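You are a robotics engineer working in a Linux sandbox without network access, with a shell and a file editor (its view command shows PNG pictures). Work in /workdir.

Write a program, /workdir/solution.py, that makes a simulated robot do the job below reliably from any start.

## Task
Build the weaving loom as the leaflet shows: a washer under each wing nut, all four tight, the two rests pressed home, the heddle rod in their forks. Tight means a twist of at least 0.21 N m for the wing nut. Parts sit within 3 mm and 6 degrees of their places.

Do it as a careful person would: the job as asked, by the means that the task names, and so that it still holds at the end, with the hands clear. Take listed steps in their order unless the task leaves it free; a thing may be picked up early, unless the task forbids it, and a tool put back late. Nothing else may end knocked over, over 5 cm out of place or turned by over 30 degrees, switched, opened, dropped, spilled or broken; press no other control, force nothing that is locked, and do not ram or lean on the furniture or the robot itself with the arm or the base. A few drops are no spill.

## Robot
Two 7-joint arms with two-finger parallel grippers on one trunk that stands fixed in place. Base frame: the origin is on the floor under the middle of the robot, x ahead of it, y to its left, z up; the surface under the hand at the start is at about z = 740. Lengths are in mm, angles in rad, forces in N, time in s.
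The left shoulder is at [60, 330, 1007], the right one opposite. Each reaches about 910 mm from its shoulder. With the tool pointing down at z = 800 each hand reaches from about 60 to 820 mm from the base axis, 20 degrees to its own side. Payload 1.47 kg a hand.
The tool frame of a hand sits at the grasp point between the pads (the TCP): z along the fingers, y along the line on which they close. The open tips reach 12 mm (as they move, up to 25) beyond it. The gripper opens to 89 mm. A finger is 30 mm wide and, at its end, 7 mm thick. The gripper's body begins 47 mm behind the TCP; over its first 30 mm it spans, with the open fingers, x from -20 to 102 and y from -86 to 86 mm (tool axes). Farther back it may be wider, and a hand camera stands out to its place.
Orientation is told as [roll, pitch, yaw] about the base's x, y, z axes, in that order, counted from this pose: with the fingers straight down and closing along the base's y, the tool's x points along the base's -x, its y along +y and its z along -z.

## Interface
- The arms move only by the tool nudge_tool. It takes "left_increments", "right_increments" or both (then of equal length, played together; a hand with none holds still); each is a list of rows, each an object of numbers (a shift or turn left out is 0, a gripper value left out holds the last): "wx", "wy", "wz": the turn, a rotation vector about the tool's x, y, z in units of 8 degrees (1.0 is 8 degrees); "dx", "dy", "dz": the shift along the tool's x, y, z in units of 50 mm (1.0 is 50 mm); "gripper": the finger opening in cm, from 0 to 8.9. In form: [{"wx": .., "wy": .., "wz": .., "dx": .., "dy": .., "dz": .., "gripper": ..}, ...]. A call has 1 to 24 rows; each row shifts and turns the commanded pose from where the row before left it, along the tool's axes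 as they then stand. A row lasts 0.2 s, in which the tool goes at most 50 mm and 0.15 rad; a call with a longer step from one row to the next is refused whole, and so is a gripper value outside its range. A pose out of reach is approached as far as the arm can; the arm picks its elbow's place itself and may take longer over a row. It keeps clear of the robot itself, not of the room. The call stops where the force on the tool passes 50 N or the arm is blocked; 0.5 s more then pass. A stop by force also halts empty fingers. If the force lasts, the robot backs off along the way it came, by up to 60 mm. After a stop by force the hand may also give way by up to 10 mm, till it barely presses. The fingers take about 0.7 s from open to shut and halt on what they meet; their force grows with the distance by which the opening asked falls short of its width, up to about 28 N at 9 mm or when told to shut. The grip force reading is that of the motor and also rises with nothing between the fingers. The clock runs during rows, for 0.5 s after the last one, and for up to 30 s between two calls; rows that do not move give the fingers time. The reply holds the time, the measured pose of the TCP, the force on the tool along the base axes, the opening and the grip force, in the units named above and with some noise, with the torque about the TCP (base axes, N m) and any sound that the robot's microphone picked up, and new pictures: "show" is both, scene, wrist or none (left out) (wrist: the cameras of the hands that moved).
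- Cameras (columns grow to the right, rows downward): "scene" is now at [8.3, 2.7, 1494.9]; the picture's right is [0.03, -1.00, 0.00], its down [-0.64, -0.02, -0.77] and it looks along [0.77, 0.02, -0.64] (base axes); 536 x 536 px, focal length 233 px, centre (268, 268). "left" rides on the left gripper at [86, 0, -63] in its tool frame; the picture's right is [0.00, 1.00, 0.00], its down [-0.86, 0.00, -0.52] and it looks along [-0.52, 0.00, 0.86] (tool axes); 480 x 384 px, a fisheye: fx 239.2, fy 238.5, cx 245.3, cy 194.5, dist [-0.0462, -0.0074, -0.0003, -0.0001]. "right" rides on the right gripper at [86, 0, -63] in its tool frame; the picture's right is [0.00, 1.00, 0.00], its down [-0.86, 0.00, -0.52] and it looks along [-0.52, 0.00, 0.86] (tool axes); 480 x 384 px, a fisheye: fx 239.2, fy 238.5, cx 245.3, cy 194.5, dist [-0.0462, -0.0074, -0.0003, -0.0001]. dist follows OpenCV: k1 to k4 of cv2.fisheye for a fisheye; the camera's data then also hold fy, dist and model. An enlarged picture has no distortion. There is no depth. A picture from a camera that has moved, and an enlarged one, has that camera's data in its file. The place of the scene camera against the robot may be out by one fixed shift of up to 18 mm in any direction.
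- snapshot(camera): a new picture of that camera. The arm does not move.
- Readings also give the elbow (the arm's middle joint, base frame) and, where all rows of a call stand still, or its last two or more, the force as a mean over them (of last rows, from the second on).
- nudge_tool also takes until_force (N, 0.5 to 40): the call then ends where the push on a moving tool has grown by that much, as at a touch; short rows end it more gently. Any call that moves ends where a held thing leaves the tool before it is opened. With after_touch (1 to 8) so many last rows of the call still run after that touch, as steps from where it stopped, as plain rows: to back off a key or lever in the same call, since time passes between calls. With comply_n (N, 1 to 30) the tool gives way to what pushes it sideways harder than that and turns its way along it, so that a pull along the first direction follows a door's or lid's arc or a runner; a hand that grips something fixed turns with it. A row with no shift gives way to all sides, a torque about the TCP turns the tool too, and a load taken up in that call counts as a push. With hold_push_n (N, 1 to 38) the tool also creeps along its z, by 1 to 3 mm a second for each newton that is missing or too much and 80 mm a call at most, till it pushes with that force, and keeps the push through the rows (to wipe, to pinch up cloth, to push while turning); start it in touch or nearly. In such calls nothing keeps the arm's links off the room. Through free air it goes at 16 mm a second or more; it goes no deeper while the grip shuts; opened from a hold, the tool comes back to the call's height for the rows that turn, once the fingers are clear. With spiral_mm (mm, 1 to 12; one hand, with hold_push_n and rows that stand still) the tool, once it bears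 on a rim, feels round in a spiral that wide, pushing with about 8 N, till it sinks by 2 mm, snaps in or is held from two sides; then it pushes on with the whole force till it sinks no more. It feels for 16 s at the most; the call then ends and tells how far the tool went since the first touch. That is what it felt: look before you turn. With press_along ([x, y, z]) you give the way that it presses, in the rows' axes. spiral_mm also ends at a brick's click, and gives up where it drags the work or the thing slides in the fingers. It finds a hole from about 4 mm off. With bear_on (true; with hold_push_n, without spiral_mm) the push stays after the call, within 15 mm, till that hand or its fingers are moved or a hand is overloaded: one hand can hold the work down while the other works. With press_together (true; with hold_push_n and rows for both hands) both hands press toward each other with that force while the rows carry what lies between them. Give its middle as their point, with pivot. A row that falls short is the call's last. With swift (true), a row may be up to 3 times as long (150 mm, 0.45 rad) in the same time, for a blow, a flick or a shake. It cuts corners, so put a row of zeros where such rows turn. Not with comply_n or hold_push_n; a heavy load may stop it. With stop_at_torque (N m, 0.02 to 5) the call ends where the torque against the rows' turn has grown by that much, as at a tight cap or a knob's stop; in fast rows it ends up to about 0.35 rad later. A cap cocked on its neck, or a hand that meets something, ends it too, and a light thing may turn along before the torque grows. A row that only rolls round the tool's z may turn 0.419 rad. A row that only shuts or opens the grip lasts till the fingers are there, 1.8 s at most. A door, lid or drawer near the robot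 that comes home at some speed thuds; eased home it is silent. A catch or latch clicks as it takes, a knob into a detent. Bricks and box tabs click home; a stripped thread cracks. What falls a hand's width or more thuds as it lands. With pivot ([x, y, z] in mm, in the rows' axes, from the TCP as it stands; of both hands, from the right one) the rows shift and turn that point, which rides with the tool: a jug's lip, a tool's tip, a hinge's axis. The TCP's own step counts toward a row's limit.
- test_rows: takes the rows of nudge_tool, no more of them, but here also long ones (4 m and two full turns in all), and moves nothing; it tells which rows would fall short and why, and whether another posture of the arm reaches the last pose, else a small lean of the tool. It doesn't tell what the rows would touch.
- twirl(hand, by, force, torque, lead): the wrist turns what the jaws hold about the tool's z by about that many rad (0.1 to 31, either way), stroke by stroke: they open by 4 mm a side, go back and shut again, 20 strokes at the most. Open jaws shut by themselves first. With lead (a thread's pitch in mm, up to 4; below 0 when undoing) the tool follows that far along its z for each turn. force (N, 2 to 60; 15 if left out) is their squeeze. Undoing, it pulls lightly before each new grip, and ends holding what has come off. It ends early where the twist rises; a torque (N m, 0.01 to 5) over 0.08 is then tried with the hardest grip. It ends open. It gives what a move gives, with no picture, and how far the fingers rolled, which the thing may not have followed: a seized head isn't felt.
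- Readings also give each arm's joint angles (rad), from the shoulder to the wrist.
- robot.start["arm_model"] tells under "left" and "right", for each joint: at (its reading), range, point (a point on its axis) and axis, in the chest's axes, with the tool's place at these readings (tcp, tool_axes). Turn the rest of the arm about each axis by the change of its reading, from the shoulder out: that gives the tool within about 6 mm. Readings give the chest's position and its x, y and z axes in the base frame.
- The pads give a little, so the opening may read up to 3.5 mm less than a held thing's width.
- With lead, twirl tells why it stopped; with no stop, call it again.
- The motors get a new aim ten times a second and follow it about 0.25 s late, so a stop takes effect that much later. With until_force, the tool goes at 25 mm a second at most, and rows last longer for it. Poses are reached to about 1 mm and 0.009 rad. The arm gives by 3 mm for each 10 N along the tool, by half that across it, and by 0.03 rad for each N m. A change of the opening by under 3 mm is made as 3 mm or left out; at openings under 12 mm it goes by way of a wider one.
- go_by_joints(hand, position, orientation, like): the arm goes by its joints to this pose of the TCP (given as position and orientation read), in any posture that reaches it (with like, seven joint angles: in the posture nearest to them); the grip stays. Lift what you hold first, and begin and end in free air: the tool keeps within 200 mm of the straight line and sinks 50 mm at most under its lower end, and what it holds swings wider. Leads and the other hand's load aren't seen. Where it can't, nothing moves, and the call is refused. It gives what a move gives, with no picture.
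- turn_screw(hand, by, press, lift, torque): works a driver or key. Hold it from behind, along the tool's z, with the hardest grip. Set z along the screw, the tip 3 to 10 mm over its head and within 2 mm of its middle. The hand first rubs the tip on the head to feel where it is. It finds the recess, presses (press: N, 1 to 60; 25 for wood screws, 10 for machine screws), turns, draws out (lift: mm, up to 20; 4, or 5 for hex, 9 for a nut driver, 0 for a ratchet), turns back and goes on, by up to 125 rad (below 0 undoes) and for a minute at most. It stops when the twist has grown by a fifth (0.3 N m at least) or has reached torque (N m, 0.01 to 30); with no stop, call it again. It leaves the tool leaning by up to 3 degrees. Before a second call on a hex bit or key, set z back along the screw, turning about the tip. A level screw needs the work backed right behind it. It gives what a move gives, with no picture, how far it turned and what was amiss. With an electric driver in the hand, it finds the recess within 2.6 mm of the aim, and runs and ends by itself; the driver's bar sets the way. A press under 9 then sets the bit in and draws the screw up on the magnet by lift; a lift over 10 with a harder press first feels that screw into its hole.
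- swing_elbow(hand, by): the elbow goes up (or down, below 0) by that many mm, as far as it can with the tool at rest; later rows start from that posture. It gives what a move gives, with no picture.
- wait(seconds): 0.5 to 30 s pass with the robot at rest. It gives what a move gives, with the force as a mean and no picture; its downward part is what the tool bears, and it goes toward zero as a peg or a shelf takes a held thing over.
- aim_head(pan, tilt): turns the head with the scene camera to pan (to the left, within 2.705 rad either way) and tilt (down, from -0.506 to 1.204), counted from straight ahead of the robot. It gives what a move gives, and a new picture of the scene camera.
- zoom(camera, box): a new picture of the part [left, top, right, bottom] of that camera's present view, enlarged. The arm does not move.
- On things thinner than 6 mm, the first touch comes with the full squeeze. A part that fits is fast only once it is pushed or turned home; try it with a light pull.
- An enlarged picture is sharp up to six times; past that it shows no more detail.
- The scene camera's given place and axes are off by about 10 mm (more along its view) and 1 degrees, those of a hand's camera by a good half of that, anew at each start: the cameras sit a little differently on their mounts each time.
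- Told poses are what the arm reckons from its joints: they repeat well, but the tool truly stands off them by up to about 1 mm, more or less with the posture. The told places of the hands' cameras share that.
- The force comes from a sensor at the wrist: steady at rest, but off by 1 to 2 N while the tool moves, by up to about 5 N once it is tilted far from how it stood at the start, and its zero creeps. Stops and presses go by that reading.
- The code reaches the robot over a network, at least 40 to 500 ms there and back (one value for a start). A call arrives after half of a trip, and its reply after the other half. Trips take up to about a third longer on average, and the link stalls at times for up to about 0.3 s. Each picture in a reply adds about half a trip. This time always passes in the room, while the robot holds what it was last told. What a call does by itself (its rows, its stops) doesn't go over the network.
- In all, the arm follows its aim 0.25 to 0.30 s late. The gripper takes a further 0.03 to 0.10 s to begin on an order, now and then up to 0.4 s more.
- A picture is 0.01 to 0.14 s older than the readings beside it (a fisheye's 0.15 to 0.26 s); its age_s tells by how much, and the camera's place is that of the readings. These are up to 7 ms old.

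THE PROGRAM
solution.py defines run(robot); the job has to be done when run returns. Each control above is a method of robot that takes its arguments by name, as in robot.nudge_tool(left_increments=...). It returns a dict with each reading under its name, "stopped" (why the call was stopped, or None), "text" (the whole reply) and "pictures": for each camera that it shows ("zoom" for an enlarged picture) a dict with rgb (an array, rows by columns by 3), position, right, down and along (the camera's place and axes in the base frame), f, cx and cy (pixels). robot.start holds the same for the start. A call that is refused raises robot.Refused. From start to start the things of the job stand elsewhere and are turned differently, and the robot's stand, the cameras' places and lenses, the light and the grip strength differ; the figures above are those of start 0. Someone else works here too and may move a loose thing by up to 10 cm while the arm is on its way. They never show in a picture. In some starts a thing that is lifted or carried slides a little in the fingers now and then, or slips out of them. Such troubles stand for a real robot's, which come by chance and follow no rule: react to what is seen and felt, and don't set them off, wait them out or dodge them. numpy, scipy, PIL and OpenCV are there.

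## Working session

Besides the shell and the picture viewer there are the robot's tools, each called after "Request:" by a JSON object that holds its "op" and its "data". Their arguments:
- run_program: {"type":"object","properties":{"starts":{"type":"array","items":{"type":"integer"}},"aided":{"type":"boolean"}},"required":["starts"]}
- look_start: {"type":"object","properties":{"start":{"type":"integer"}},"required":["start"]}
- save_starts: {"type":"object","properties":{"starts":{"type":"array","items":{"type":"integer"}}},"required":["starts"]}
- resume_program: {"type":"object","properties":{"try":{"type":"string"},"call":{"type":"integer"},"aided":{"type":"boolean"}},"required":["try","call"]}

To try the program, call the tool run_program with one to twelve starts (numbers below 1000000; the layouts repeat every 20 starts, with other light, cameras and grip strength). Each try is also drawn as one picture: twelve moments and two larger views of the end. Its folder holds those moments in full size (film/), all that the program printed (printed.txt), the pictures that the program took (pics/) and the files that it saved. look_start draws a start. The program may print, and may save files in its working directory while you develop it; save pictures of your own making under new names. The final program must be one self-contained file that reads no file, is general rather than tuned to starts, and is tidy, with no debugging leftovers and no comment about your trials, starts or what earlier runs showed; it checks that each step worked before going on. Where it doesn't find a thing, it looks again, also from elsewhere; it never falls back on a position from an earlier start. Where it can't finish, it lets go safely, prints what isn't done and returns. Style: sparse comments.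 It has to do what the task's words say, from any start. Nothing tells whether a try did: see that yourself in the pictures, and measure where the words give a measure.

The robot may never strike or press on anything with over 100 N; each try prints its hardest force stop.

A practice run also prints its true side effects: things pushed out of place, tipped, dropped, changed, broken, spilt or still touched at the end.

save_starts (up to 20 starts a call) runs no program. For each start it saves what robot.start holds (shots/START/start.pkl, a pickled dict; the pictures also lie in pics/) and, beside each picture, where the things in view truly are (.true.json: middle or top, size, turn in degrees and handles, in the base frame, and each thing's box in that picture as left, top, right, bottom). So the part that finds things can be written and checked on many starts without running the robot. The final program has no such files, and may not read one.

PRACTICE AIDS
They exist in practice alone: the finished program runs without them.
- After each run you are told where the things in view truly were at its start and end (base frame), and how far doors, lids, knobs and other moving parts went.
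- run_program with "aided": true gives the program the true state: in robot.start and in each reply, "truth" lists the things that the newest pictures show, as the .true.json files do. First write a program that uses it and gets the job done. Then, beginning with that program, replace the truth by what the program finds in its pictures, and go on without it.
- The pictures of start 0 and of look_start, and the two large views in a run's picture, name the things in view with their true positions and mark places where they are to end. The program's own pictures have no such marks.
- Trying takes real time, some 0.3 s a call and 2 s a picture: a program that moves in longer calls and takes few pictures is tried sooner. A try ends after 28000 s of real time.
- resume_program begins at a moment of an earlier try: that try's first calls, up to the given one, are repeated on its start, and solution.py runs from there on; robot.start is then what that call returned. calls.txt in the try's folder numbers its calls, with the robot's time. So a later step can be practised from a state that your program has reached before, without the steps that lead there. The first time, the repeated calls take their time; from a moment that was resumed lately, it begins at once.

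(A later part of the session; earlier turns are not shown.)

```bash
cd /workdir; cat job.py
```

```text
from work import *

BEAM_TOP = RAIL_H + BEAM_H
CORNERS = np.array([(s * HOLE_X, t * STUD_X, STUD_TOP) for s in (1, -1) for t in (1, -1)])
WRIST, AROUND_NUT, FORK = 2.93, 42, 8
TIGHT = 0.3


def any_way(place):
    return [(0.0, frame(rz(a), place)) for a in np.arange(12) * np.pi / 6]


def nearer_way(T, like):
    return min((T, T @ HALF), key=lambda option: angle_of(option[:3, :3].T @ like[:3, :3]))


def upright(thing):
    return thing.T[2, 2] > 0.98


class Loom(Worker):
    """The site is a frame on the board with the rails along its y. Slots count from far to near and from left to right."""

    def mounted(self, kind, slot):
        return next((t for t in self.bench.all(kind, built=True) if t.slot == slot), None)

    def mount(self, thing, slot):
        thing.built, thing.slot = True, slot

    def stud_tops(self):
        return np.array([top for side in (0, 1) for top in
                         sorted(apply(self.mounted(rail, side).T, [(s * STUD_X, 0, STUD_TOP) for s in (1, -1)]), key=lambda p: -p[1])])

    def place(self, kind, slot):
        """Where a part belongs, as the rails lie now."""
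        if kind is rail:
            return self.site @ frame(p=(HOLE_X, -HOLE_X)[slot] * X) @ QUARTER
        if kind is rest:
            return self.mounted(rail, slot).T @ frame(p=RAIL_H * UP)
        tops = self.stud_tops()
        if kind in (washer, nut):
            return frame(p=tops[slot] + (BEAM_TOP + WASHER_H * (kind is nut) - STUD_TOP) * UP)
        a, b = tops[[slot, slot + 2]] if kind is beam else (tops[:2].mean(0), tops[2:].mean(0))
        return frame(heading(a - b), (a + b) / 2 + (RAIL_H + 28 * (kind is rod) - STUD_TOP) * UP)

    def move_loom(self, by):
        for t in self.bench.things[1:]:
            t.T = by @ t.T if t.built else t.T
        self.site = by @ self.site

    def refit(self, views, point, reach=4.0, around=45):
        """Moves the loom's parts to suit these views of what lies around the point."""
        centre = frame(p=point)
        near = self.bench.near(point, around + 45)
        parts = [t for t in near if t.built and t.kind in (rail, beam, washer) and t.gap(point)[0] < around]
        sights = [[v.behind([t for t in near if t is not own]) for v in views] for own in parts]

        def moved(x):
            return nudged(centre, np.r_[x[:3], 0, 0, x[3]]) @ inv(centre)

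        def place(x):
            play = {beam: moved(np.r_[x[4:6], 0, x[6]]), washer: moved(np.r_[x[7:9], 0, 0])}
            return [(v, t.kind.shape, moved(x) @ play.get(t.kind, np.eye(4)) @ t.T) for t, sight in zip(parts, sights) for v in sight]

        x, met = fit(place, [reach, reach, 1.2, 0.4 * reach, 0.6, 0.6, 1, 0.3, 0.3], reach, rounds=8, plain=True)
        if met < 0.45:
            raise Lost('the frame is not where it was')
        self.move_loom(moved(x))

    def choose_site(self):
        def cost(site):
            tools = frames(pointing(0), apply(site, CORNERS + [0, 0, 35]))
            slack = np.max([hand.arm.slack(tools) for hand in self.hands], 0).min()
            x, y = (site[:3, 3] - self.bench.board[:3, 3])[:2]
            blocking = sum(self.in_the_way(t, site) for t in self.bench.things[1:])
            return 0.4 * max(20 - slack, 0) + blocking + abs(x + 55) / 50 + abs(y - 30) / 200

        self.site = min((self.bench.board @ frame(p=[x, y, 0]) for x in (-68, -62, -55) for y in range(-20, 150, 10)), key=cost)

    def in_the_way(self, thing, site):
        return (not thing.built and thing.kind is not rail
                and (np.abs(apply(inv(site), thing.points)[:, :2]) < [HOLE_X + 24, 146]).all(1).any())

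    def lay_rails(self):
        for _ in range(10):
            for kind in {t.kind for t in self.bench.things if self.in_the_way(t, self.site)}:
                self.loose(kind)
            blocking = [t for t in self.bench.things if self.in_the_way(t, self.site)]
            slots = [side for side in (0, 1) if not self.mounted(rail, side)]
            if not slots:
                return
            if blocking:
                self.put_aside(blocking[0])
                continue
            if len(self.loose(rail)) < len(slots):
                raise Lost('a rail is missing')
            options = []
            for thing, side in product(self.loose(rail), slots):
                place = Thing(rail, self.place(rail, side))
                if all(place.gap(t.points).min() > 5 for t in self.bench.all(rail) if t is not thing):
                    carry = self.planner.carries(thing, thing.T, either_way(place.T), GRIPS[rail])
                    options.append((carry.cost if carry else 99, thing, side))
            if not options:
                self.put_aside(min(self.loose(rail), key=lambda t: t.middle[0]))
                continue
            _, thing, side = min(options, key=lambda o: o[0])
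            self.put(self.fetch(rail, either_way(self.place(rail, side)), suits=lambda t: t is thing), 0.35)
            self.mount(thing, side)
            self.site = nearer_way(thing.T, self.place(rail, side)) @ inv(self.place(rail, side)) @ self.site
        raise Trouble('the rails could not be laid')

    def measure_rails(self):
        """Looks straight down on each stud with one hand; tells how far the near studs are from their places."""
        stands = {hand: [hand.eye_pose(top, 0, 125) for top in self.stud_tops()] for hand in self.hands}
        hand = max(self.hands, key=lambda h: min(h.arm.slack(T) for T in stands[h]))
        self.go(hand, hand.above(stands[hand][0], 0), opening=89)
        views = {}
        for k in (0, 1, 3, 2):
            hand.insist(hand.move(hand.above(stands[hand][k], 0), pause=2))
            views[k] = hand.look(self.stud_tops()[k] - (STUD_TOP - RAIL_H) * UP, 42)
        for side in (0, 1):
            thing = self.mounted(rail, side)
            for reach in (4, 1.2):
                thing.T, met = self.bench.fit([views[2 * side], views[2 * side + 1]], thing, [3, 3, 1, 0.1, 0.1, 2], reach, plain=reach < 2)
            if met < 0.5:
                raise Lost('a rail has been moved')
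        tops = self.stud_tops()
        self.site = frame(heading(tops[0] - tops[1]), np.r_[tops[:2, :2].mean(0), BOARD_Z]) @ inv(QUARTER) @ frame(p=-HOLE_X * X)
        for t in self.bench.things:
            if t.built and t.kind in (beam, washer, nut):
                T = self.place(t.kind, t.slot)
                t.T = T if t.kind is not nut else shifted(t.T, (T - t.T)[:3, 3] * [1, 1, 0])
        return (apply(inv(self.site), tops) - CORNERS)[2:, :2]

    def slide_rail(self, thing, change):
        """Slides a rail over the board by that small change of its pose."""
        carry = self.planner.carries(thing, thing.T, [(0, thing.T)], GRIPS[rail])
        carry = carry and self.approach(carry)
        if carry and self.clasp(carry):
            hand = carry.hand
            self.regard(hand)
            tool = change @ carry.tool @ carry.grasp @ inv(hand.grasp)
            tool = frame(rz(yaw_of(tool @ inv(hand.pose))) @ hand.pose[:3, :3], np.r_[tool[:2, 3], hand.pose[2, 3]])
            hand.insist(hand.move(tool, step=1, pause=1))
            hand.settle(tool, 0.3, STUD_X)
            self.let_go(hand, carry.release)

    def true_rails(self):
        """Sees that the rails lie parallel, level with each other and as far apart as the beams' holes."""
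        framed = bool(self.bench.all(beam, built=True))
        for _ in range(5):
            off = self.measure_rails()
            if abs(off[:, 1].mean()) < (1.8 if framed else 1.4) and (framed or np.abs(off[:, 0]).max() < 1.3):
                return
            thing = self.mounted(rail, 1)
            goal = shifted(thing.T, -off[:, 1].mean() * self.site[:3, 1]) if framed else self.place(rail, 1)
            self.slide_rail(thing, nearer_way(goal, thing.T) @ inv(thing.T))
        raise Trouble('the rails do not lie true')

    def lay_beam(self, end):
        if self.mounted(beam, end):
            return
        carry = self.fetch(beam, either_way(self.place(beam, end)))
        hand, entry = carry.hand, STUD_TOP - RAIL_H

        def tool():
            return nearer_way(self.place(beam, end), carry.goal) @ inv(hand.grasp)

        for _ in range(4):
            self.go(hand, hand.above(shifted(tool(), (-45, 45)[end] * Y), entry + 22))
            self.regard(hand)
            tops = self.stud_tops()[[end, end + 2]]
            self.refit([hand.look(top, 30) for top in tops], tops.mean(0), 3, HOLE_X)
            self.line_up(hand, tool(), entry + 22, 5)
            self.line_up(hand, tool(), entry + 3, 0.3, step=10)
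            if self.lower(hand, lifted(tool(), entry - 5), force=4) < 1.5 and self.lower(hand, tool(), 1.5, force=7) < 2:
                self.let_go(hand, carry.release)
                carry.thing.T = self.place(beam, end)
                self.mount(carry.thing, end)
                return
            self.rise(hand, entry + 20)
        raise Trouble('a beam does not go onto its studs')

    def sight_stud(self, hand, corner, last=None):
        """Measures a stud from two sides, turning the wrist in between and at last to that angle."""
        top, last = self.stud_tops()[corner], hand.winding if last is None else last
        views = []
        for angle in (last - 1.4 * np.sign(last), last):
            hand.insist(hand.follow(hand.wound(angle), pause=2))
            views.append(hand.look(top - 10 * UP, 24))
        self.refit(views, top)
        return self.stud_tops()[corner]

    def put_washer(self, corner):
        if self.mounted(washer, corner):
            return
        carry = self.fetch(washer, any_way(self.stud_tops()[corner] - 6 * UP))
        hand, thing = carry.hand, carry.thing
        for _ in range(4):
            self.go(hand, hand.above(carry.goal @ inv(hand.grasp), 35))
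            top = self.sight_stud(hand, corner)
            self.regard(hand)
            tool = frame(rz(yaw_of(thing.T)), top) @ inv(hand.grasp)
            self.line_up(hand, tool, 3, 0.3, step=10)
            if self.lower(hand, lifted(tool, -7), force=4.5) < 3:
                self.let_go(hand, carry.release, 30)
                thing.T = self.place(washer, corner)
                if self.bench.fit(self.pictures_of(hand, thing), thing, [0.7, 0.7, 0.5, 0, 0, 0], 1.5, plain=True)[1] < 0.45:
                    raise Lost('a washer does not lie on its beam')
                self.mount(thing, corner)
                return
            self.rise(hand, 25)
        raise Trouble('a washer does not go onto its stud')

    def stand_nut(self, goals):
        """Sees to it that a wing nut stands on its foot where it can be taken by its wings."""
        for _ in range(6):
            standing = self.loose(nut, upright)
            if self.planner.cheapest(standing, lambda thing: goals, [NUT_WINGS]):
                return
            self.put(self.fetch(nut, self.planner.upright_goals()))
        raise Trouble('a wing nut does not stand up')

    def start_nut(self, corner):
        if self.mounted(nut, corner):
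            return
        goals = any_way(self.stud_tops()[corner])
        self.stand_nut(goals)
        carry = self.fetch(nut, goals, [NUT_WINGS], upright)
        hand, thing = carry.hand, carry.thing
        for _ in range(3):
            self.go(hand, hand.above(carry.goal @ inv(carry.grasp), 30))
            top = self.sight_stud(hand, corner, WRIST)
            self.regard(hand)
            if np.linalg.norm(hand.grasp[:2, 3]) > 2 or not upright(thing):
                raise Trouble('a wing nut has slid in the fingers')
            tool = shifted(hand.aim, top - apply(hand.aim, hand.grasp[:3, 3]))
            self.line_up(hand, tool, 2.5, 0.3, step=10)
            if self.lower(hand, lifted(tool, -3), 3, force=3) < 1:
                self.mount(thing, corner)
                hand.follow(hand.wound(-WRIST, 0.3), hold_push_n=3)
                hand.load, hand.aim = None, hand.pose
                hand.grip(AROUND_NUT)
                thing.T = frame(rz(yaw_of(thing.T)), np.r_[top[:2], thing.T[2, 3]])
                return
            self.rise(hand, 25)
        raise Trouble('a wing nut does not go onto its stud')

    def gauge_nut(self, hand, corner):
        """Measures a nut on its stud; tells how high it stands over the washer."""
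        thing, under, across = self.mounted(nut, corner), self.mounted(washer, corner), self.mounted(beam, corner % 2)
        view = hand.look(thing.points, 10)
        found = []
        for angle in both(0.4, 0.8, 1.2, 1.57)[:-1]:
            trial = Thing(nut, thing.T @ frame(rz(angle)))
            sights = view, view.behind([trial]), view.behind([trial, under])

            def place(x):
                poses = (nudged(trial.T, np.r_[0, 0, x[3], 0, 0, x[4]]), shifted(under.T, np.r_[x[5:7], 0]),
                         nudged(across.T, np.r_[x[7:9], 0, 0, 0, x[9]]))
                return [(v, shape, shifted(T, x[:3])) for v, shape, T in zip(sights, (NUT, WASHER, BEAM), poses)]

            x, met = fit(place, [2, 2, 0.5, 2, 20, 0.25, 0.25, 0.4, 0.4, 1.5], 3, rounds=8, plain=True)
            trial.T = place(x)[0][2]
            found.append((met * agreement(view, trial, []), x[:3], trial.T))
            if found[-1][0] > 0.55:
                break
        sure, by, T = max(found, key=lambda f: f[0])
        if sure < 0.3:
            raise Lost('a wing nut is not to be seen on its stud')
        self.move_loom(frame(p=by))
        thing.T = T
        return T[2, 3] - under.T[2, 3] - WASHER_H

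    def over_nut(self, corner):
        """Brings a hand, open and upright, around the wings of a nut on its stud."""
        thing = self.mounted(nut, corner)
        tool = frame(pointing(0), thing.T[:3, 3] + 36 * UP)
        hand = max(self.hands, key=lambda h: min(h.arm.slack(tool), 40) + 20 * (h in self.busy))
        if np.linalg.norm((hand.pose - tool)[:3, 3]) > 5:
            self.go(hand, hand.above(tool, 30), opening=AROUND_NUT)
            self.gauge_nut(hand, corner)
            tool = frame(pointing(0), thing.T[:3, 3] + 36 * UP)
            self.line_up(hand, tool, 20)
            if self.lower(hand, tool) > 2:
                raise Trouble('the hand does not get around a wing nut')
        return hand

    def align_with(self, hand, corner, low):
        """Turns the open hand along the wings, with its last joint from that angle up; tells the nut's height."""
        thing = self.mounted(nut, corner)

        def wind():
            aligned = hand.winding - yaw_of(hand.pose) + yaw_of(thing.T)
            angle = min(low + (aligned - low) % np.pi, WRIST)
            if abs(angle - hand.winding) > 0.05:
                hand.insist(hand.follow(hand.wound(angle), pause=2))

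        wind()
        gap = self.gauge_nut(hand, corner)
        wind()
        hand.settle(frame(pointing(yaw_of(hand.aim)), thing.T[:3, 3] + (10.5 + tip_depth(FORK)) * UP), 0.6)
        return gap

    def run_down(self, corner):
        """Spins the nut down with the fingers loosely astride its wings, until it bears on the washer."""
        thing, hand = self.mounted(nut, corner), self.over_nut(corner)
        gaps = []
        for _ in range(20):
            far = thing.T[2, 3] - self.place(nut, corner)[2, 3] > 1.7
            gaps.append(self.align_with(hand, corner, WRIST - np.pi + (0.6 if far else 0.1)))
            hand.grip(FORK)
            stopped = hand.follow(hand.wound(-WRIST, 0.41 if gaps[-1] > 1.7 else 0.1), stop_at_torque=0.07)
            thing.T = frame(rz(yaw_of(hand.pose) + 0.15), thing.T[:3, 3] - np.clip(gaps[-1], 0, 1) * UP)
            hand.aim = hand.pose
            hand.grip(AROUND_NUT)
            if stopped and self.gauge_nut(hand, corner) < 0.7:
                return
            if len(gaps) > 4 and gaps[-1] > gaps[-5] - 0.8:
                break
        raise Trouble('a wing nut does not run down its thread')

    def tighten(self, corner):
        thing, hand = self.mounted(nut, corner), self.over_nut(corner)
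        self.align_with(hand, corner, -0.8)
        hand.grip(0)
        hand.follow([hand.aim] * 5, hold_push_n=20)
        hand.aim = hand.pose
        hand.follow([hand.aim] * 3)
        zero = hand.reading('ft_torque')[2]
        for _ in range(30):
            hand.insist(hand.follow(hand.rolled(0.04), pause=3))
            twist = hand.reading('ft_torque')[2] - zero
            if twist > TIGHT:
                break
        thing.T = frame(rz(yaw_of(hand.pose)), thing.T[:3, 3])
        hand.move(hand.pose, pause=1)
        self.let_go(hand, AROUND_NUT, 30)
        self.gauge_nut(hand, corner)
        if twist < TIGHT:
            raise Trouble('a wing nut does not get tight')

    def put_rest(self, side):
        if self.mounted(rest, side):
            return
        carry = self.fetch(rest, either_way(lifted(self.place(rest, side), 3)))
        hand, thing = carry.hand, carry.thing

        def tool():
            return nearer_way(self.place(rest, side), carry.goal) @ inv(hand.grasp)

        for _ in range(3):
            self.go(hand, hand.above(tool(), 50))
            middle = self.place(rest, side)[:3, 3]
            self.refit([hand.look(middle, 35)], middle, 3)
            self.regard(hand)
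            self.line_up(hand, tool(), 14.5, 0.35, step=10)
            if self.lower(hand, tool(), force=10) < 10:
                self.mount(thing, side)
                self.let_go(hand, carry.release)
                return
            self.rise(hand, 30)
        raise Trouble('a rest does not go into its holes')

    def press_rest(self, side):
        thing, home = self.mounted(rest, side), self.place(rest, side)
        tool = frame(pointing(yaw_of(self.site)), home[:3, 3] + (38 + tip_depth(24)) * UP)
        hand = max(self.hands, key=lambda h: min(h.arm.slack(tool), 40) + 20 * (h in self.busy))
        self.go(hand, hand.above(tool, 45), opening=24)
        self.line_up(hand, tool, 20)
        self.lower(hand, tool, 2)
        for force in (10, 20, 30, 38):
            hand.follow([hand.aim] * 8, hold_push_n=force)
            hand.aim = hand.pose
        self.rise(hand, 45)
        thing.T = self.bench.fit(self.pictures_of(hand, thing), Thing(rest, home), [1, 1, 3, 2, 2, 2], 4, skip=[thing], plain=True)[0]

    def put_rod(self):
        if self.mounted(rod, 0):
            return
        carry = self.fetch(rod, either_way(self.place(rod, 0)))
        hand = carry.hand

        def tool():
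            return nearer_way(self.place(rod, 0), carry.goal) @ inv(hand.grasp)

        self.go(hand, hand.above(shifted(tool(), -45 * Y), 45))
        self.regard(hand)
        middles = np.array([self.place(rest, side)[:3, 3] for side in (0, 1)])
        self.refit([hand.look(middle + 15 * UP, 40) for middle in middles], middles.mean(0), 3, HOLE_X)
        self.line_up(hand, tool(), 45, 5)
        self.line_up(hand, tool(), 18, 0.4, step=10)
        if self.lower(hand, tool(), 2, force=5) > 2.5:
            raise Trouble('the rod does not go into the forks')
        self.let_go(hand, carry.release)
        carry.thing.T = self.place(rod, 0)
        self.mount(carry.thing, 0)

    def take_stock(self, views):
        built = [t for t in self.bench.things[1:] if t.built]
        if any(t.kind is beam for t in built):
            self.refit(views, self.site[:3, 3], 12, 200)
        else:
            for thing in built:
                thing.T, met = self.bench.fit(views, thing, [4, 4, 1, 0.1, 0.1, 2], 4)
                thing.built = met > 0.5
        super().take_stock(views)

    def free_hands(self):
        for hand in self.hands:
            if hand.load and not hand.load.built:
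                self.put_back(hand)
            elif hand.pose[2, 3] < SWING_Z:
                self.let_go(hand, max(hand.opening + 5, AROUND_NUT * (hand.opening < 12)))

    def persist(self, step, *slot):
        """Does a step; after a mishap it puts down what it holds, looks at everything anew and tries again."""
        for attempt in range(5):
            try:
                if attempt:
                    self.free_hands()
                    self.survey()
                return step(*slot)
            except Trouble as trouble:
                print(trouble)
        raise Trouble('gave up')

    def steps(self):
        yield 'find the parts', self.prepare
        yield 'choose the site', self.choose_site
        yield 'lay the rails', self.lay_rails
        yield 'lay the rails true', self.true_rails
        for end in range(2):
            yield f'lay beam {end + 1}', self.lay_beam, end
        for corner in (0, 2, 1, 3):
            yield f'put on washer {corner + 1}', self.put_washer, corner
        for corner in range(4):
            yield f'start wing nut {corner + 1}', self.start_nut, corner
            yield f'run down wing nut {corner + 1}', self.run_down, corner
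        yield 'square the frame', self.true_rails
        for corner in (0, 2, 1, 3):
            yield f'tighten wing nut {corner + 1}', self.tighten, corner
        yield 'square the frame', self.measure_rails
        for side in range(2):
            yield f'set in rest {side + 1}', self.put_rest, side
            yield f'press home rest {side + 1}', self.press_rest, side
        yield 'lay the heddle rod in the forks', self.put_rod
```

```bash
cd /workdir; cat dev.py prog.py lg devview.py t_show.py; cat dry.py; ls
```

```text
import pickle, os, time, traceback, functools, sys, io
np.set_printoptions(precision=2, suppress=True, linewidth=200)
_LOG = open('dev.log', 'w')
_PKL = open('log.pkl', 'wb')
class D: limit = 1700; verbose = False; met = fitmet = 0; truth = []; job = None; calls = 0; views = 0; depth = 0; t0 = time.time()
def now(): return D.job.state['time_s'] if D.job else 0
def say(*a):
    print(f'{now():6.1f} #{D.calls}' + ' ' * D.depth, *a, file=_LOG, flush=True)
import re as _re
START = int(_re.search(r'start(\d+)', os.getcwd()).group(1)) if _re.search(r'start(\d+)', os.getcwd()) else -1
def six(T):
    return np.r_[T[:3,3], Rot.from_matrix(T[:3,:3]).as_rotvec()*100]
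def pose_text(T):
    return f'{T[:3,3].round(1)} yaw {np.degrees(np.arctan2(T[1,0],T[0,0])):.1f} tilt {np.degrees(np.arccos(np.clip(T[2,2],-1,1))):.1f}'
def brief(a):
    if isinstance(a, Thing): return f'<{a.kind.name} {pose_text(a.T)}>'
    if isinstance(a, (Hand, Kind)): return a.name
    if isinstance(a, Carry):
        e = a.goal @ inv(a.grasp); lean = lambda T: np.degrees(np.arcsin(T[2,0])).round()
        return f'<{a.thing.middle.round()} {a.hand.name} c{a.cost:.1f} w{a.grip.width:.0f}+{a.opening-a.grip.width:.0f} p{lean(a.tool):.0f}/r{np.degrees(np.arcsin(a.tool[2,1])):.0f}->p{lean(e):.0f} {a.goal[:3,3].round()}>'
    if isinstance(a, np.ndarray): return str(a[:3,3].round(1)) if a.shape == (4,4) else str(a.round(2).tolist()) if a.size < 10 else '..'
    if isinstance(a, tuple): return '(' + ' '.join(map(brief, a)) + ')'
    if isinstance(a, (list, View, dict)): return '..'
    if isinstance(a, float): return f'{a:.2f}'
    return str(a) if not hasattr(a, '__dict__') else ''
def rep(h, tag=''):
    say(tag, h.pose[:3,3], 'aim', (h.aim-h.pose)[:3,3].round(1), 'w', h.opening, 'F', h.reading('wrist_force'), 'M', h.reading('ft_torque')[2], 'J7', h.joints[6])
def trace(cls, name, after=None, quiet=False):
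    f = getattr(cls, name)
    @functools.wraps(f)
    def g(self, *a, **k):
        if not quiet: say(name, *map(brief, a)); D.depth += 1
        t = time.process_time()
        try: r = f(self, *a, **k)
        finally: D.depth -= not quiet
        if after: after(self, r, *a, **k)
        elif quiet: say(name, *map(brief, a), '->', brief(r), f'{time.process_time()-t:.1f}s')
        return r
    setattr(cls, name, g)
def world():
    return [(t.kind.name, t.T.copy(), t.built) for t in D.job.bench.things] if D.job and D.job.bench else []
def _zoomed(h, v, *a):
    v.id = D.views; D.views += 1
    pickle.dump(dict(tag='view', id=v.id, hand=h.name, jpg=cv2.imencode('.png', v.rgb)[1], T=v.T, told=v.told, f=v.f, c=v.c, k=v.k, cast=v.cast, tool=v.tool, opening=h.opening, time=now(), world=world()), _PKL); _PKL.flush()
def keep_world(tag):
    pickle.dump(dict(tag='world', why=tag, id=D.views, world=world(), fix={h.name:(h.fix,h.cast,h.mount) for h in D.job.hands}), _PKL); _PKL.flush()
trace(Hand, 'zoom', _zoomed, True)
def _called(h, r, control, **k):
    extra = [l for l in h.state['text'].split('\n') if not _re.match(r'(time_s|left_|right_|chest|head pan|\w+ joints allow|stopped in)', l) and l.strip() and not _re.search(r'stops so far|^hardest', l)]
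    if r or extra: say('  !', control, r, '|', ' '.join(extra)[:260], 'q', h.joints.round(1).tolist() if 'lean' in str(r) or 'block' in str(r) else '')
    if 'hold_push_n' in k or 'stop_at_torque' in k or D.verbose: rep(h, '   ' + ' '.join(f'{a}={b}' for a, b in k.items() if 'incr' not in a))
trace(Hand, 'call', _called, True)
for n in ('survey','study','clasp','put','put_aside','slide_rail','put_back','push','make_room'):
    if hasattr(Loom, n): trace(Loom, n)
trace(Planner, 'first_carry', None, True)
trace(Loom, 'measure_rails', None, True)
trace(Loom, 'lower', lambda s, r, h, g, *a, **k: say('lower', f'{r:.2f}', 'miss', (h.pose-g)[:2,3], 'F', h.reading('wrist_force'), 'w', h.opening), True)
trace(Hand, 'grip', lambda h, r, o: say('grip', round(o,1), h.opening) if h.opening > o + 1.5 or o < 9 and h.opening < 5 else None, True)
def _fit(b, r, views, thing, *a, **k): D.met = r[1]
trace(Bench, 'fit', _fit, True)
def _best(b, r, *a, **k): D.met = r[1]
trace(Bench, 'best_pose', _best, True)
def wrap_measure(name):
    f = getattr(Loom, name)
    def g(self, hand, *a):
        thing = a[0] if a else hand.load
        before = thing.T.copy() if a else hand.grasp.copy(); v = D.views
        try: return f(self, hand, *a)
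        finally:
            new = thing.T if a else hand.grasp
            say(name, f'v{v}', hand.name[0], brief(thing) if a else f'w {hand.opening} ' + pose_text(new), 'd', six(inv(before) @ new).round(1), f'met {D.met:.2f}'); keep_world(name)
    setattr(Loom, name, g)
wrap_measure('inspect'); wrap_measure('regard')
def _studied(s, r, thing):
    keep_world('study'); say('  ', f'v{D.views-2}', f'met {D.met:.2f}', *[brief(t) for t in s.bench.all(thing.kind) if np.linalg.norm(t.middle - thing.middle) < 2 * thing.kind.radius])
trace(Loom, 'study', _studied, True)
def _refit(self, views, point, *a):
    before = self.site
    try: return _refit0(self, views, point, *a)
    finally: say('refit', f'v{D.views-len(views)}', (apply(self.site @ inv(before), point) - point).round(1), f'{np.degrees(yaw_of(self.site @ inv(before))):.1f} met {D.fitmet:.2f}'); keep_world('refit')
_refit0 = Loom.refit; Loom.refit = _refit
def print(*a, **k):
    say('PRINT', *a) if 'file' not in k else __builtins__['print'](*a, **k) if isinstance(__builtins__, dict) else __builtins__.print(*a, **k)
def _stock(s, r, views):
    keep_world('stock'); say('stock', 'board', six(s.bench.board), *[six(h.fix) for h in s.hands])
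    for t in s.bench.things[1:]:
        if t.kind is not washer or len(s.bench.all(washer)) < 4: say('   ', brief(t), t.built)
trace(Loom, 'take_stock', _stock, True)
trace(Loom, 'gauge_nut', lambda s, r, h, c: (say('gauge', f'v{D.views-1} {r:.2f} met {D.fitmet:.2f}', brief(s.mounted(nut, c))), keep_world('gauge')), True)
_fitf = fit
def fit(*a, **k):
    r = _fitf(*a, **k); D.fitmet = r[1]; return r
class Counting:
    def __init__(self, robot): self.__dict__['robot'] = robot
    def __getattr__(self, n):
        a = getattr(self.robot, n)
        if n in ('start', 'Refused'): return a
        def g(**k):
            D.calls += 1
            if now() > D.limit: raise RuntimeError('dev time limit')
            r = a(**k)
            if r.get('truth'): D.truth = r['truth']
            return r
        return g
def truth(h, word, within=150):
    ts = D.truth if isinstance(D.truth, list) else D.truth.get('things', [])
    say('   TRUTH', *[f"{t['name'].split()[-1]} {t['centre']} y{t['yaw']} t{t['tilt']};" for t in ts if _re.search(word, t['name']) and np.linalg.norm(h.pose[:2, 3] - t['centre'][:2]) < (25 if 'nut' in t['name'] else within)])
def save(tag):
    j = D.job; path = os.path.abspath(f'state_{tag}.pkl')
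    pickle.dump(dict(calls=D.calls, things=[(t.kind.name, t.T, t.built, t.studied, t.slot) for t in j.bench.things],
        hands=[dict(mount=h.mount, fix=h.fix, cast=h.cast, aim=h.aim, grasp=h.grasp, load=j.bench.things.index(h.load) if h.load else None, lens=h.lens.__dict__) for h in j.hands],
        busy=[h.name for h in j.busy], state={k: v for k, v in j.state.items() if k != 'pictures'}, extra={k: v for k, v in j.__dict__.items() if k not in ('robot','state','hands','busy','bench','planner','carry')}), open(path, 'wb'))
    say('SAVED', tag)
def restore(robot, path):
    d = pickle.load(open(path, 'rb')); j = Loom.__new__(Loom); j.__dict__.update(d['extra']); j.robot = robot; j.carry = None
    j.state = d['state']; j.state.update({k: v for k, v in robot.start.items() if k != 'pictures'})
    kinds = {k.name: k for k in (rail, beam, rod, washer, nut, rest, holders)}
    j.bench = Bench.__new__(Bench); j.bench.things = []
    for k, T, b, s, slot in d['things']:
        t = Thing(kinds[k], T, b); t.studied = s; t.slot = slot; j.bench.things.append(t)
    j.bench.holders = j.bench.things[0]; j.hands = []
    for name, hd in zip(('left', 'right'), d['hands']):
        h = Hand.__new__(Hand); h.robot, h.state, h.name, h.side = robot, j.state, name, 1 if name == 'left' else -1
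        h.arm = Arm(j.state['arm_model'][name], j.state['chest position']); h.__dict__.update(hd); h.rested = False; h.lens = View.__new__(View); h.lens.__dict__.update(hd['lens'])
        h.load = None if hd['load'] is None else j.bench.things[hd['load']]; j.hands.append(h)
    j.busy = [h for h in j.hands if h.name in d['busy']]; j.planner = Planner(j.bench, j.hands); D.calls = d['calls']; D.job = j
    return j
def run(robot):
    try: main(Counting(robot))
    except Exception: say(traceback.format_exc()); sys.stdout.write(traceback.format_exc()[-300:])
    say('END real', round(time.time() - D.t0), 'cpu', round(time.process_time()))

def main(robot):
    j = D.job = Loom(robot)
    for k, (words, step, *slot) in enumerate(j.steps()):
        say('STEP', k, words)
        D.verbose = 'tighten' in words or 'press' in words
        try: j.persist(step, *slot)
        except Trouble: sys.stdout.write('failed to ' + words); j.free_hands(); break
        save(k)
        if 'tighten' in words or 'rest' in words or 'run down' in words: truth(j.busy[0], 'nut|rail|beam|rest', 300)
    for h in j.busy: j.park(h)
#!/bin/bash
# lg RUN t0 t1 width
awk -v a=${2:-0} -v b=${3:-99999} '$1+0>=a && $1+0<=b' runs/$1*/dev.log | grep -v 'the force on the tool changed\|SAVED\|^ *[0-9.]* #[0-9]* *<' | sed -E 's/ +/ /g; s/\[ /[/g; s/ \]/]/g; s/\.\. //g' | cut -c1-${4:-170}
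from devfit import *
from plan import *
import sys
KINDS={k.name:k for k in (rail,beam,rod,washer,nut,rest,holders)}
def getview(d):
    d=dict(d); d['rgb']=cv2.imdecode(d['jpg'],1); return unkeep(d)
def views_of(run):
    L=load(run); return {d['id']:d for d in L if d['tag']=='view'},[d for d in L if d['tag']=='world']
def bench_of(world):
    b=Bench.__new__(Bench); b.things=[Thing(KINDS[k],T,bu) for k,T,bu in world]; b.holders=b.things[0]; return b
def show(run,ids,name='tmp/v.png',nc=3,size=420,overlay=True):
    V,W=views_of(run); ims=[]
    for i in ids:
        v=getview(V[i]); after=[w for w in W if w['id']>i]; world=after[0]['world'] if after else V[i]['world']
        b=bench_of(world)
        im=v.rgb.copy()
        if overlay:
            for t in b.things:
                if v.inside(v.project(t.points)).any() and apply(inv(v.T),t.points)[:,2].min()>5:
                    for q,o in zip(*edge_points(v.behind([u for u in b.things if u is not t and u.gap(t.middle)[0]<200]),t.kind.shape,t.T,7)[3:6:2]):
                        cv2.circle(im,tuple(int(a) for a in q.round()),1,(255,0,0) if o else (0,255,0),-1)
        im=cv2.resize(im,(size,size*im.shape[0]//im.shape[1]),interpolation=cv2.INTER_AREA); cv2.putText(im,str(i),(4,18),0,0.6,(255,255,0),2); ims.append(im)
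    tile(ims,nc,name)
if __name__=='__main__':
    show('runs/'+sys.argv[1],eval(sys.argv[2]),nc=int(sys.argv[3]) if len(sys.argv)>3 else 3,size=int(sys.argv[4]) if len(sys.argv)>4 else 420,overlay=len(sys.argv)<6)
from devview import *
ims=[]
for a in sys.argv[2:]:
    run,ids=a.split(':'); ids=eval('['+ids+']'); show('runs/'+run,ids,'tmp/w.png',nc=len(ids),size=320)
    im=cv2.imread('tmp/w.png')[...,::-1]; ims+=[im[:,320*k:320*k+320] for k in range(len(ids))]
tile(ims,int(sys.argv[1]),'tmp/v.png')
import os,sys,pickle,json,time
os.makedirs('tmp/dry',exist_ok=True); src=open('solution.py').read(); root=os.getcwd(); os.chdir('tmp/dry'); exec(compile(src,root+'/solution.py','exec')); os.chdir(root)
def truths(n):
    out=[]
    for m in [n%20]+[k for k in (20,21,40,1007) if k%20==n%20]:
      for cam in ('scene','right','left'):
        for a in json.load(open(f'shots/{m}/pics/000_{cam}.true.json'))['things']:
            if not any(b['name']==a['name'] and np.linalg.norm(np.subtract(a['centre'],b['centre']))<6 for b in out): out.append(a)
    return out
def true_world(n):
    tr=truths(n); r=[a for a in tr if a['name']=='heddle rod'][0]
    b=Bench.__new__(Bench); b.holders=Thing(holders,frame(p=[r['centre'][0]+10,r['centre'][1]+187,749.]),True); b.things=[b.holders]
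    for a in tr:
        k={'loom rail':rail,'warp beam':beam,'heddle rod':rod,'wing nut':nut,'heddle rest':rest}.get(a['name'])
        if k:
            R=rz(np.radians(a['yaw']+180))@turn([-np.radians(a['tilt']),0,0]); R=np.eye(3) if k is rod else R; t=Thing(k,frame(R,a['centre']-R@k.middle))
            h=b.height_over_support(t,())
            if abs(h)<1.5: t.T=lifted(t.T,-h)
            b.things.append(t)
    b.things+=[Thing(washer,b.board@frame(p=[x,STRIP_Y,8])) for x in (-120,-60,0,60)]
    if n<10 and os.path.exists(f'runs/016_start12{n}/state_studied.pkl'):
        b.things=[t for t in b.things if t.kind is not nut]+[Thing(nut,T) for k,T,*_ in pickle.load(open(f'runs/016_start12{n}/state_studied.pkl','rb'))['things'] if k=='wing nut']
    for x in (-150,105,50):
        if len(b.all(nut))<4: b.things.append(Thing(nut,Planner(b,[]).laid(nut,LYING[nut],apply(b.board,[x,-300,0]))))
    return b
class Fake:
    class Refused(Exception): pass
    def __init__(s,n):
        s.start=pickle.load(open(f'shots/{n}/start.pkl','rb')); s.st=dict(s.start); s.t=0; s.strokes=0; s.twist=0; s.worst=99
        s.arm={h:Arm(s.start['arm_model'][h],s.start['chest position']) for h in ('left','right')}
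        s.q={h:np.array(s.st[h+'_joint angles']) for h in s.arm}; s.aim={h:s.arm[h].forward(s.q[h])[0] for h in s.arm}
        for h in s.arm: s.tell(h)
        s.start=dict(s.st)
    def tell(s,h,stopped=None,text=''):
        T=s.arm[h].forward(s.q[h])[0]
        s.st.update({h+'_position':T[:3,3],h+'_orientation':Rot.from_matrix(T[:3,:3]@DOWN).as_euler('xyz'),h+'_joint angles':s.q[h],h+'_ft_torque':[0,0,s.twist],'time_s':s.t,'stopped':stopped,'text':text})
        return dict(s.st)
    def check(s,h):
        if D.job and D.job.bench:
            c,r=s.arm[h].balls(s.q[h]); low=c[:,2]-r<SWING_Z
            if low.any():
                g=min([(t.gap(c[low])-r[low]).min() for t in D.job.bench.things if t is not D.job.hands[h=='right'].load]+[(c[:,2]-r-D.job.bench.ground(c)).min()])
                if g<3: say('ARM NEAR',round(g))
    def nudge_tool(s,**k):
        h='left' if 'left_increments' in k else 'right'; rows=k[h+'_increments']; text=''; stopped=None; s.t+=0.8
        assert 1<=len(rows)<=24
        for r in rows:
            d=np.array([r.get(a,0) for a in ('dx','dy','dz')])*50; w=np.array([r.get(a,0) for a in ('wx','wy','wz')])*np.radians(8); s.t+=0.2
            if np.linalg.norm(d)>50 or np.linalg.norm(w)>(0.419 if not d.any() and not w[:2].any() else 0.15): raise s.Refused(f'long row {r}')
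            s.aim[h]=s.aim[h]@frame(turn(w),d); q=s.arm[h].solve(s.aim[h],s.q[h])
            if q is None: text='out of reach '+str(s.q[h].round(1)); s.aim[h]=s.arm[h].forward(s.q[h])[0]; break
            s.q[h]=q
            if abs(w[2]-0.04)<1e-3 and not d.any(): s.twist+=0.1
            if 'gripper' in r:
                o=r['gripper']*10; s.twist=0; s.t+=0.6
                if getattr(D,'width',0) and o<D.width: o=D.width
                s.st[h+'_gripper_width']=o
        s.check(h)
        if 'stop_at_torque' in k and abs(w[2])<0.11: stopped='torque'
        return s.tell(h,stopped,text)
    def go_by_joints(s,hand,position,orientation,like):
        a,b=s.q[hand],np.array(like); p=np.array([s.arm[hand].forward(q)[0][:3,3] for q in np.linspace(a,b,30)])
        t=np.clip((p-p[0])@(p[-1]-p[0])/max((p[-1]-p[0])@(p[-1]-p[0]),1e-6),0,1); dev=np.linalg.norm(p-p[0]-t[:,None]*(p[-1]-p[0]),axis=1).max()
        if dev>190 or min(p[0,2],p[-1,2])-p[:,2].min()>45: say('REFUSED',dev); raise s.Refused('far')
        for q in np.linspace(a,b,8): s.q[hand]=q; s.check(hand)
        s.aim[hand]=s.arm[hand].forward(b)[0]; s.t+=1.5+np.abs(a-b).max()*1.2; D.jumps=getattr(D,'jumps',0)+1; return s.tell(hand)
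def blank(h,*a):
    v=copy(h.lens); v.tool=h.pose; v.T=h.pose@h.mount; return v
Hand.zoom=blank
Bench.fit=lambda s,views,thing,*a,**k:(thing.T,1.0)
def bp(s,views,kind,middle,skip=(),guess=None,held=False,**k):
    t=Thing(kind,guess)
    if kind is nut and not held and guess[2,2]>0.68: t.T=D.job.planner.laid(nut,rz(yaw_of(guess)),t.middle)
    return t,1.0
Bench.best_pose=bp
Bench.search=lambda s,views,kind,n,*a:(s.things.extend(D.group),D.group)[1]
_st=Loom.study
def study(s,thing):
    D.group=[t for t in s.bench.all(thing.kind,built=False) if not t.studied and np.linalg.norm(t.middle-thing.middle)<2*thing.kind.radius]; _st(s,thing)
Loom.study=study
def fit(place,spread,*a,**k): place(np.zeros(len(spread))); return np.zeros(len(spread)),1.0
def agreement(*a): return 1.0
_cl=Loom.clasp
def clasp(s,c):
    D.width=c.grip.width
    try: return _cl(s,c)
    finally: D.width=0
Loom.clasp=clasp
Loom.survey=lambda s:None
_pf=Loom.push
def push(s,t,*a):
    T=t.T; _pf(s,t,*a); say('pushed',brief(t),(t.T-T)[:2,3].round())
    if t.kind in LYING: t.T=s.planner.laid(t.kind,rz(yaw_of(t.T))@LYING[t.kind],t.middle)
Loom.push=push
def save(k): pass
def keep_world(k): pass
def prepare(s): s.bench=true_world(D.n); s.planner=Planner(s.bench,s.hands); s.busy=list(s.hands); [setattr(h,'aim',h.pose) for h in s.hands]
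Loom.prepare=prepare
if __name__=='__main__':
  for n in eval(sys.argv[1]):
    D.n=n; D.jumps=0; _LOG=open(f'tmp/dry/{n}.log','w'); t=time.process_time(); f=Fake(n)
    try: main(f)
    except Exception: sys.stdout.write(traceback.format_exc()[-900:])
    L=open(f'tmp/dry/{n}.log').read()
    sys.stdout.write(f"\n{n}: t {f.t:.0f} cpu {time.process_time()-t:.0f} jumps {D.jumps} "+' '.join(f'{w}:{L.count(w)}' for w in ('clasp','pushed','put_aside','PRINT','REFUSED','ARM NEAR','out of reach') if L.count(w)))
__pycache__
base.py
bench.py
build.sh
cal1.py
cal2.py
cal3.py
cal4.py
cal5.py
dev.py
devfit.py
devview.py
dry.py
ed.py
fing.py
fit_nut.py
fit_rest.py
geom.py
hand.py
job.py
kin.py
lg
mk.sh
mont.py
old
parts.py
pics
plan.py
prog.py
runs
see.py
shots
showlog.py
solution.py
start0
t_arm.py
t_cal.py
t_col.py
t_d.py
t_det.py
t_mos.py
t_nut.py
t_pin.py
t_plan.py
t_ref.py
t_roll.py
t_show.py
tmp
work.py
```

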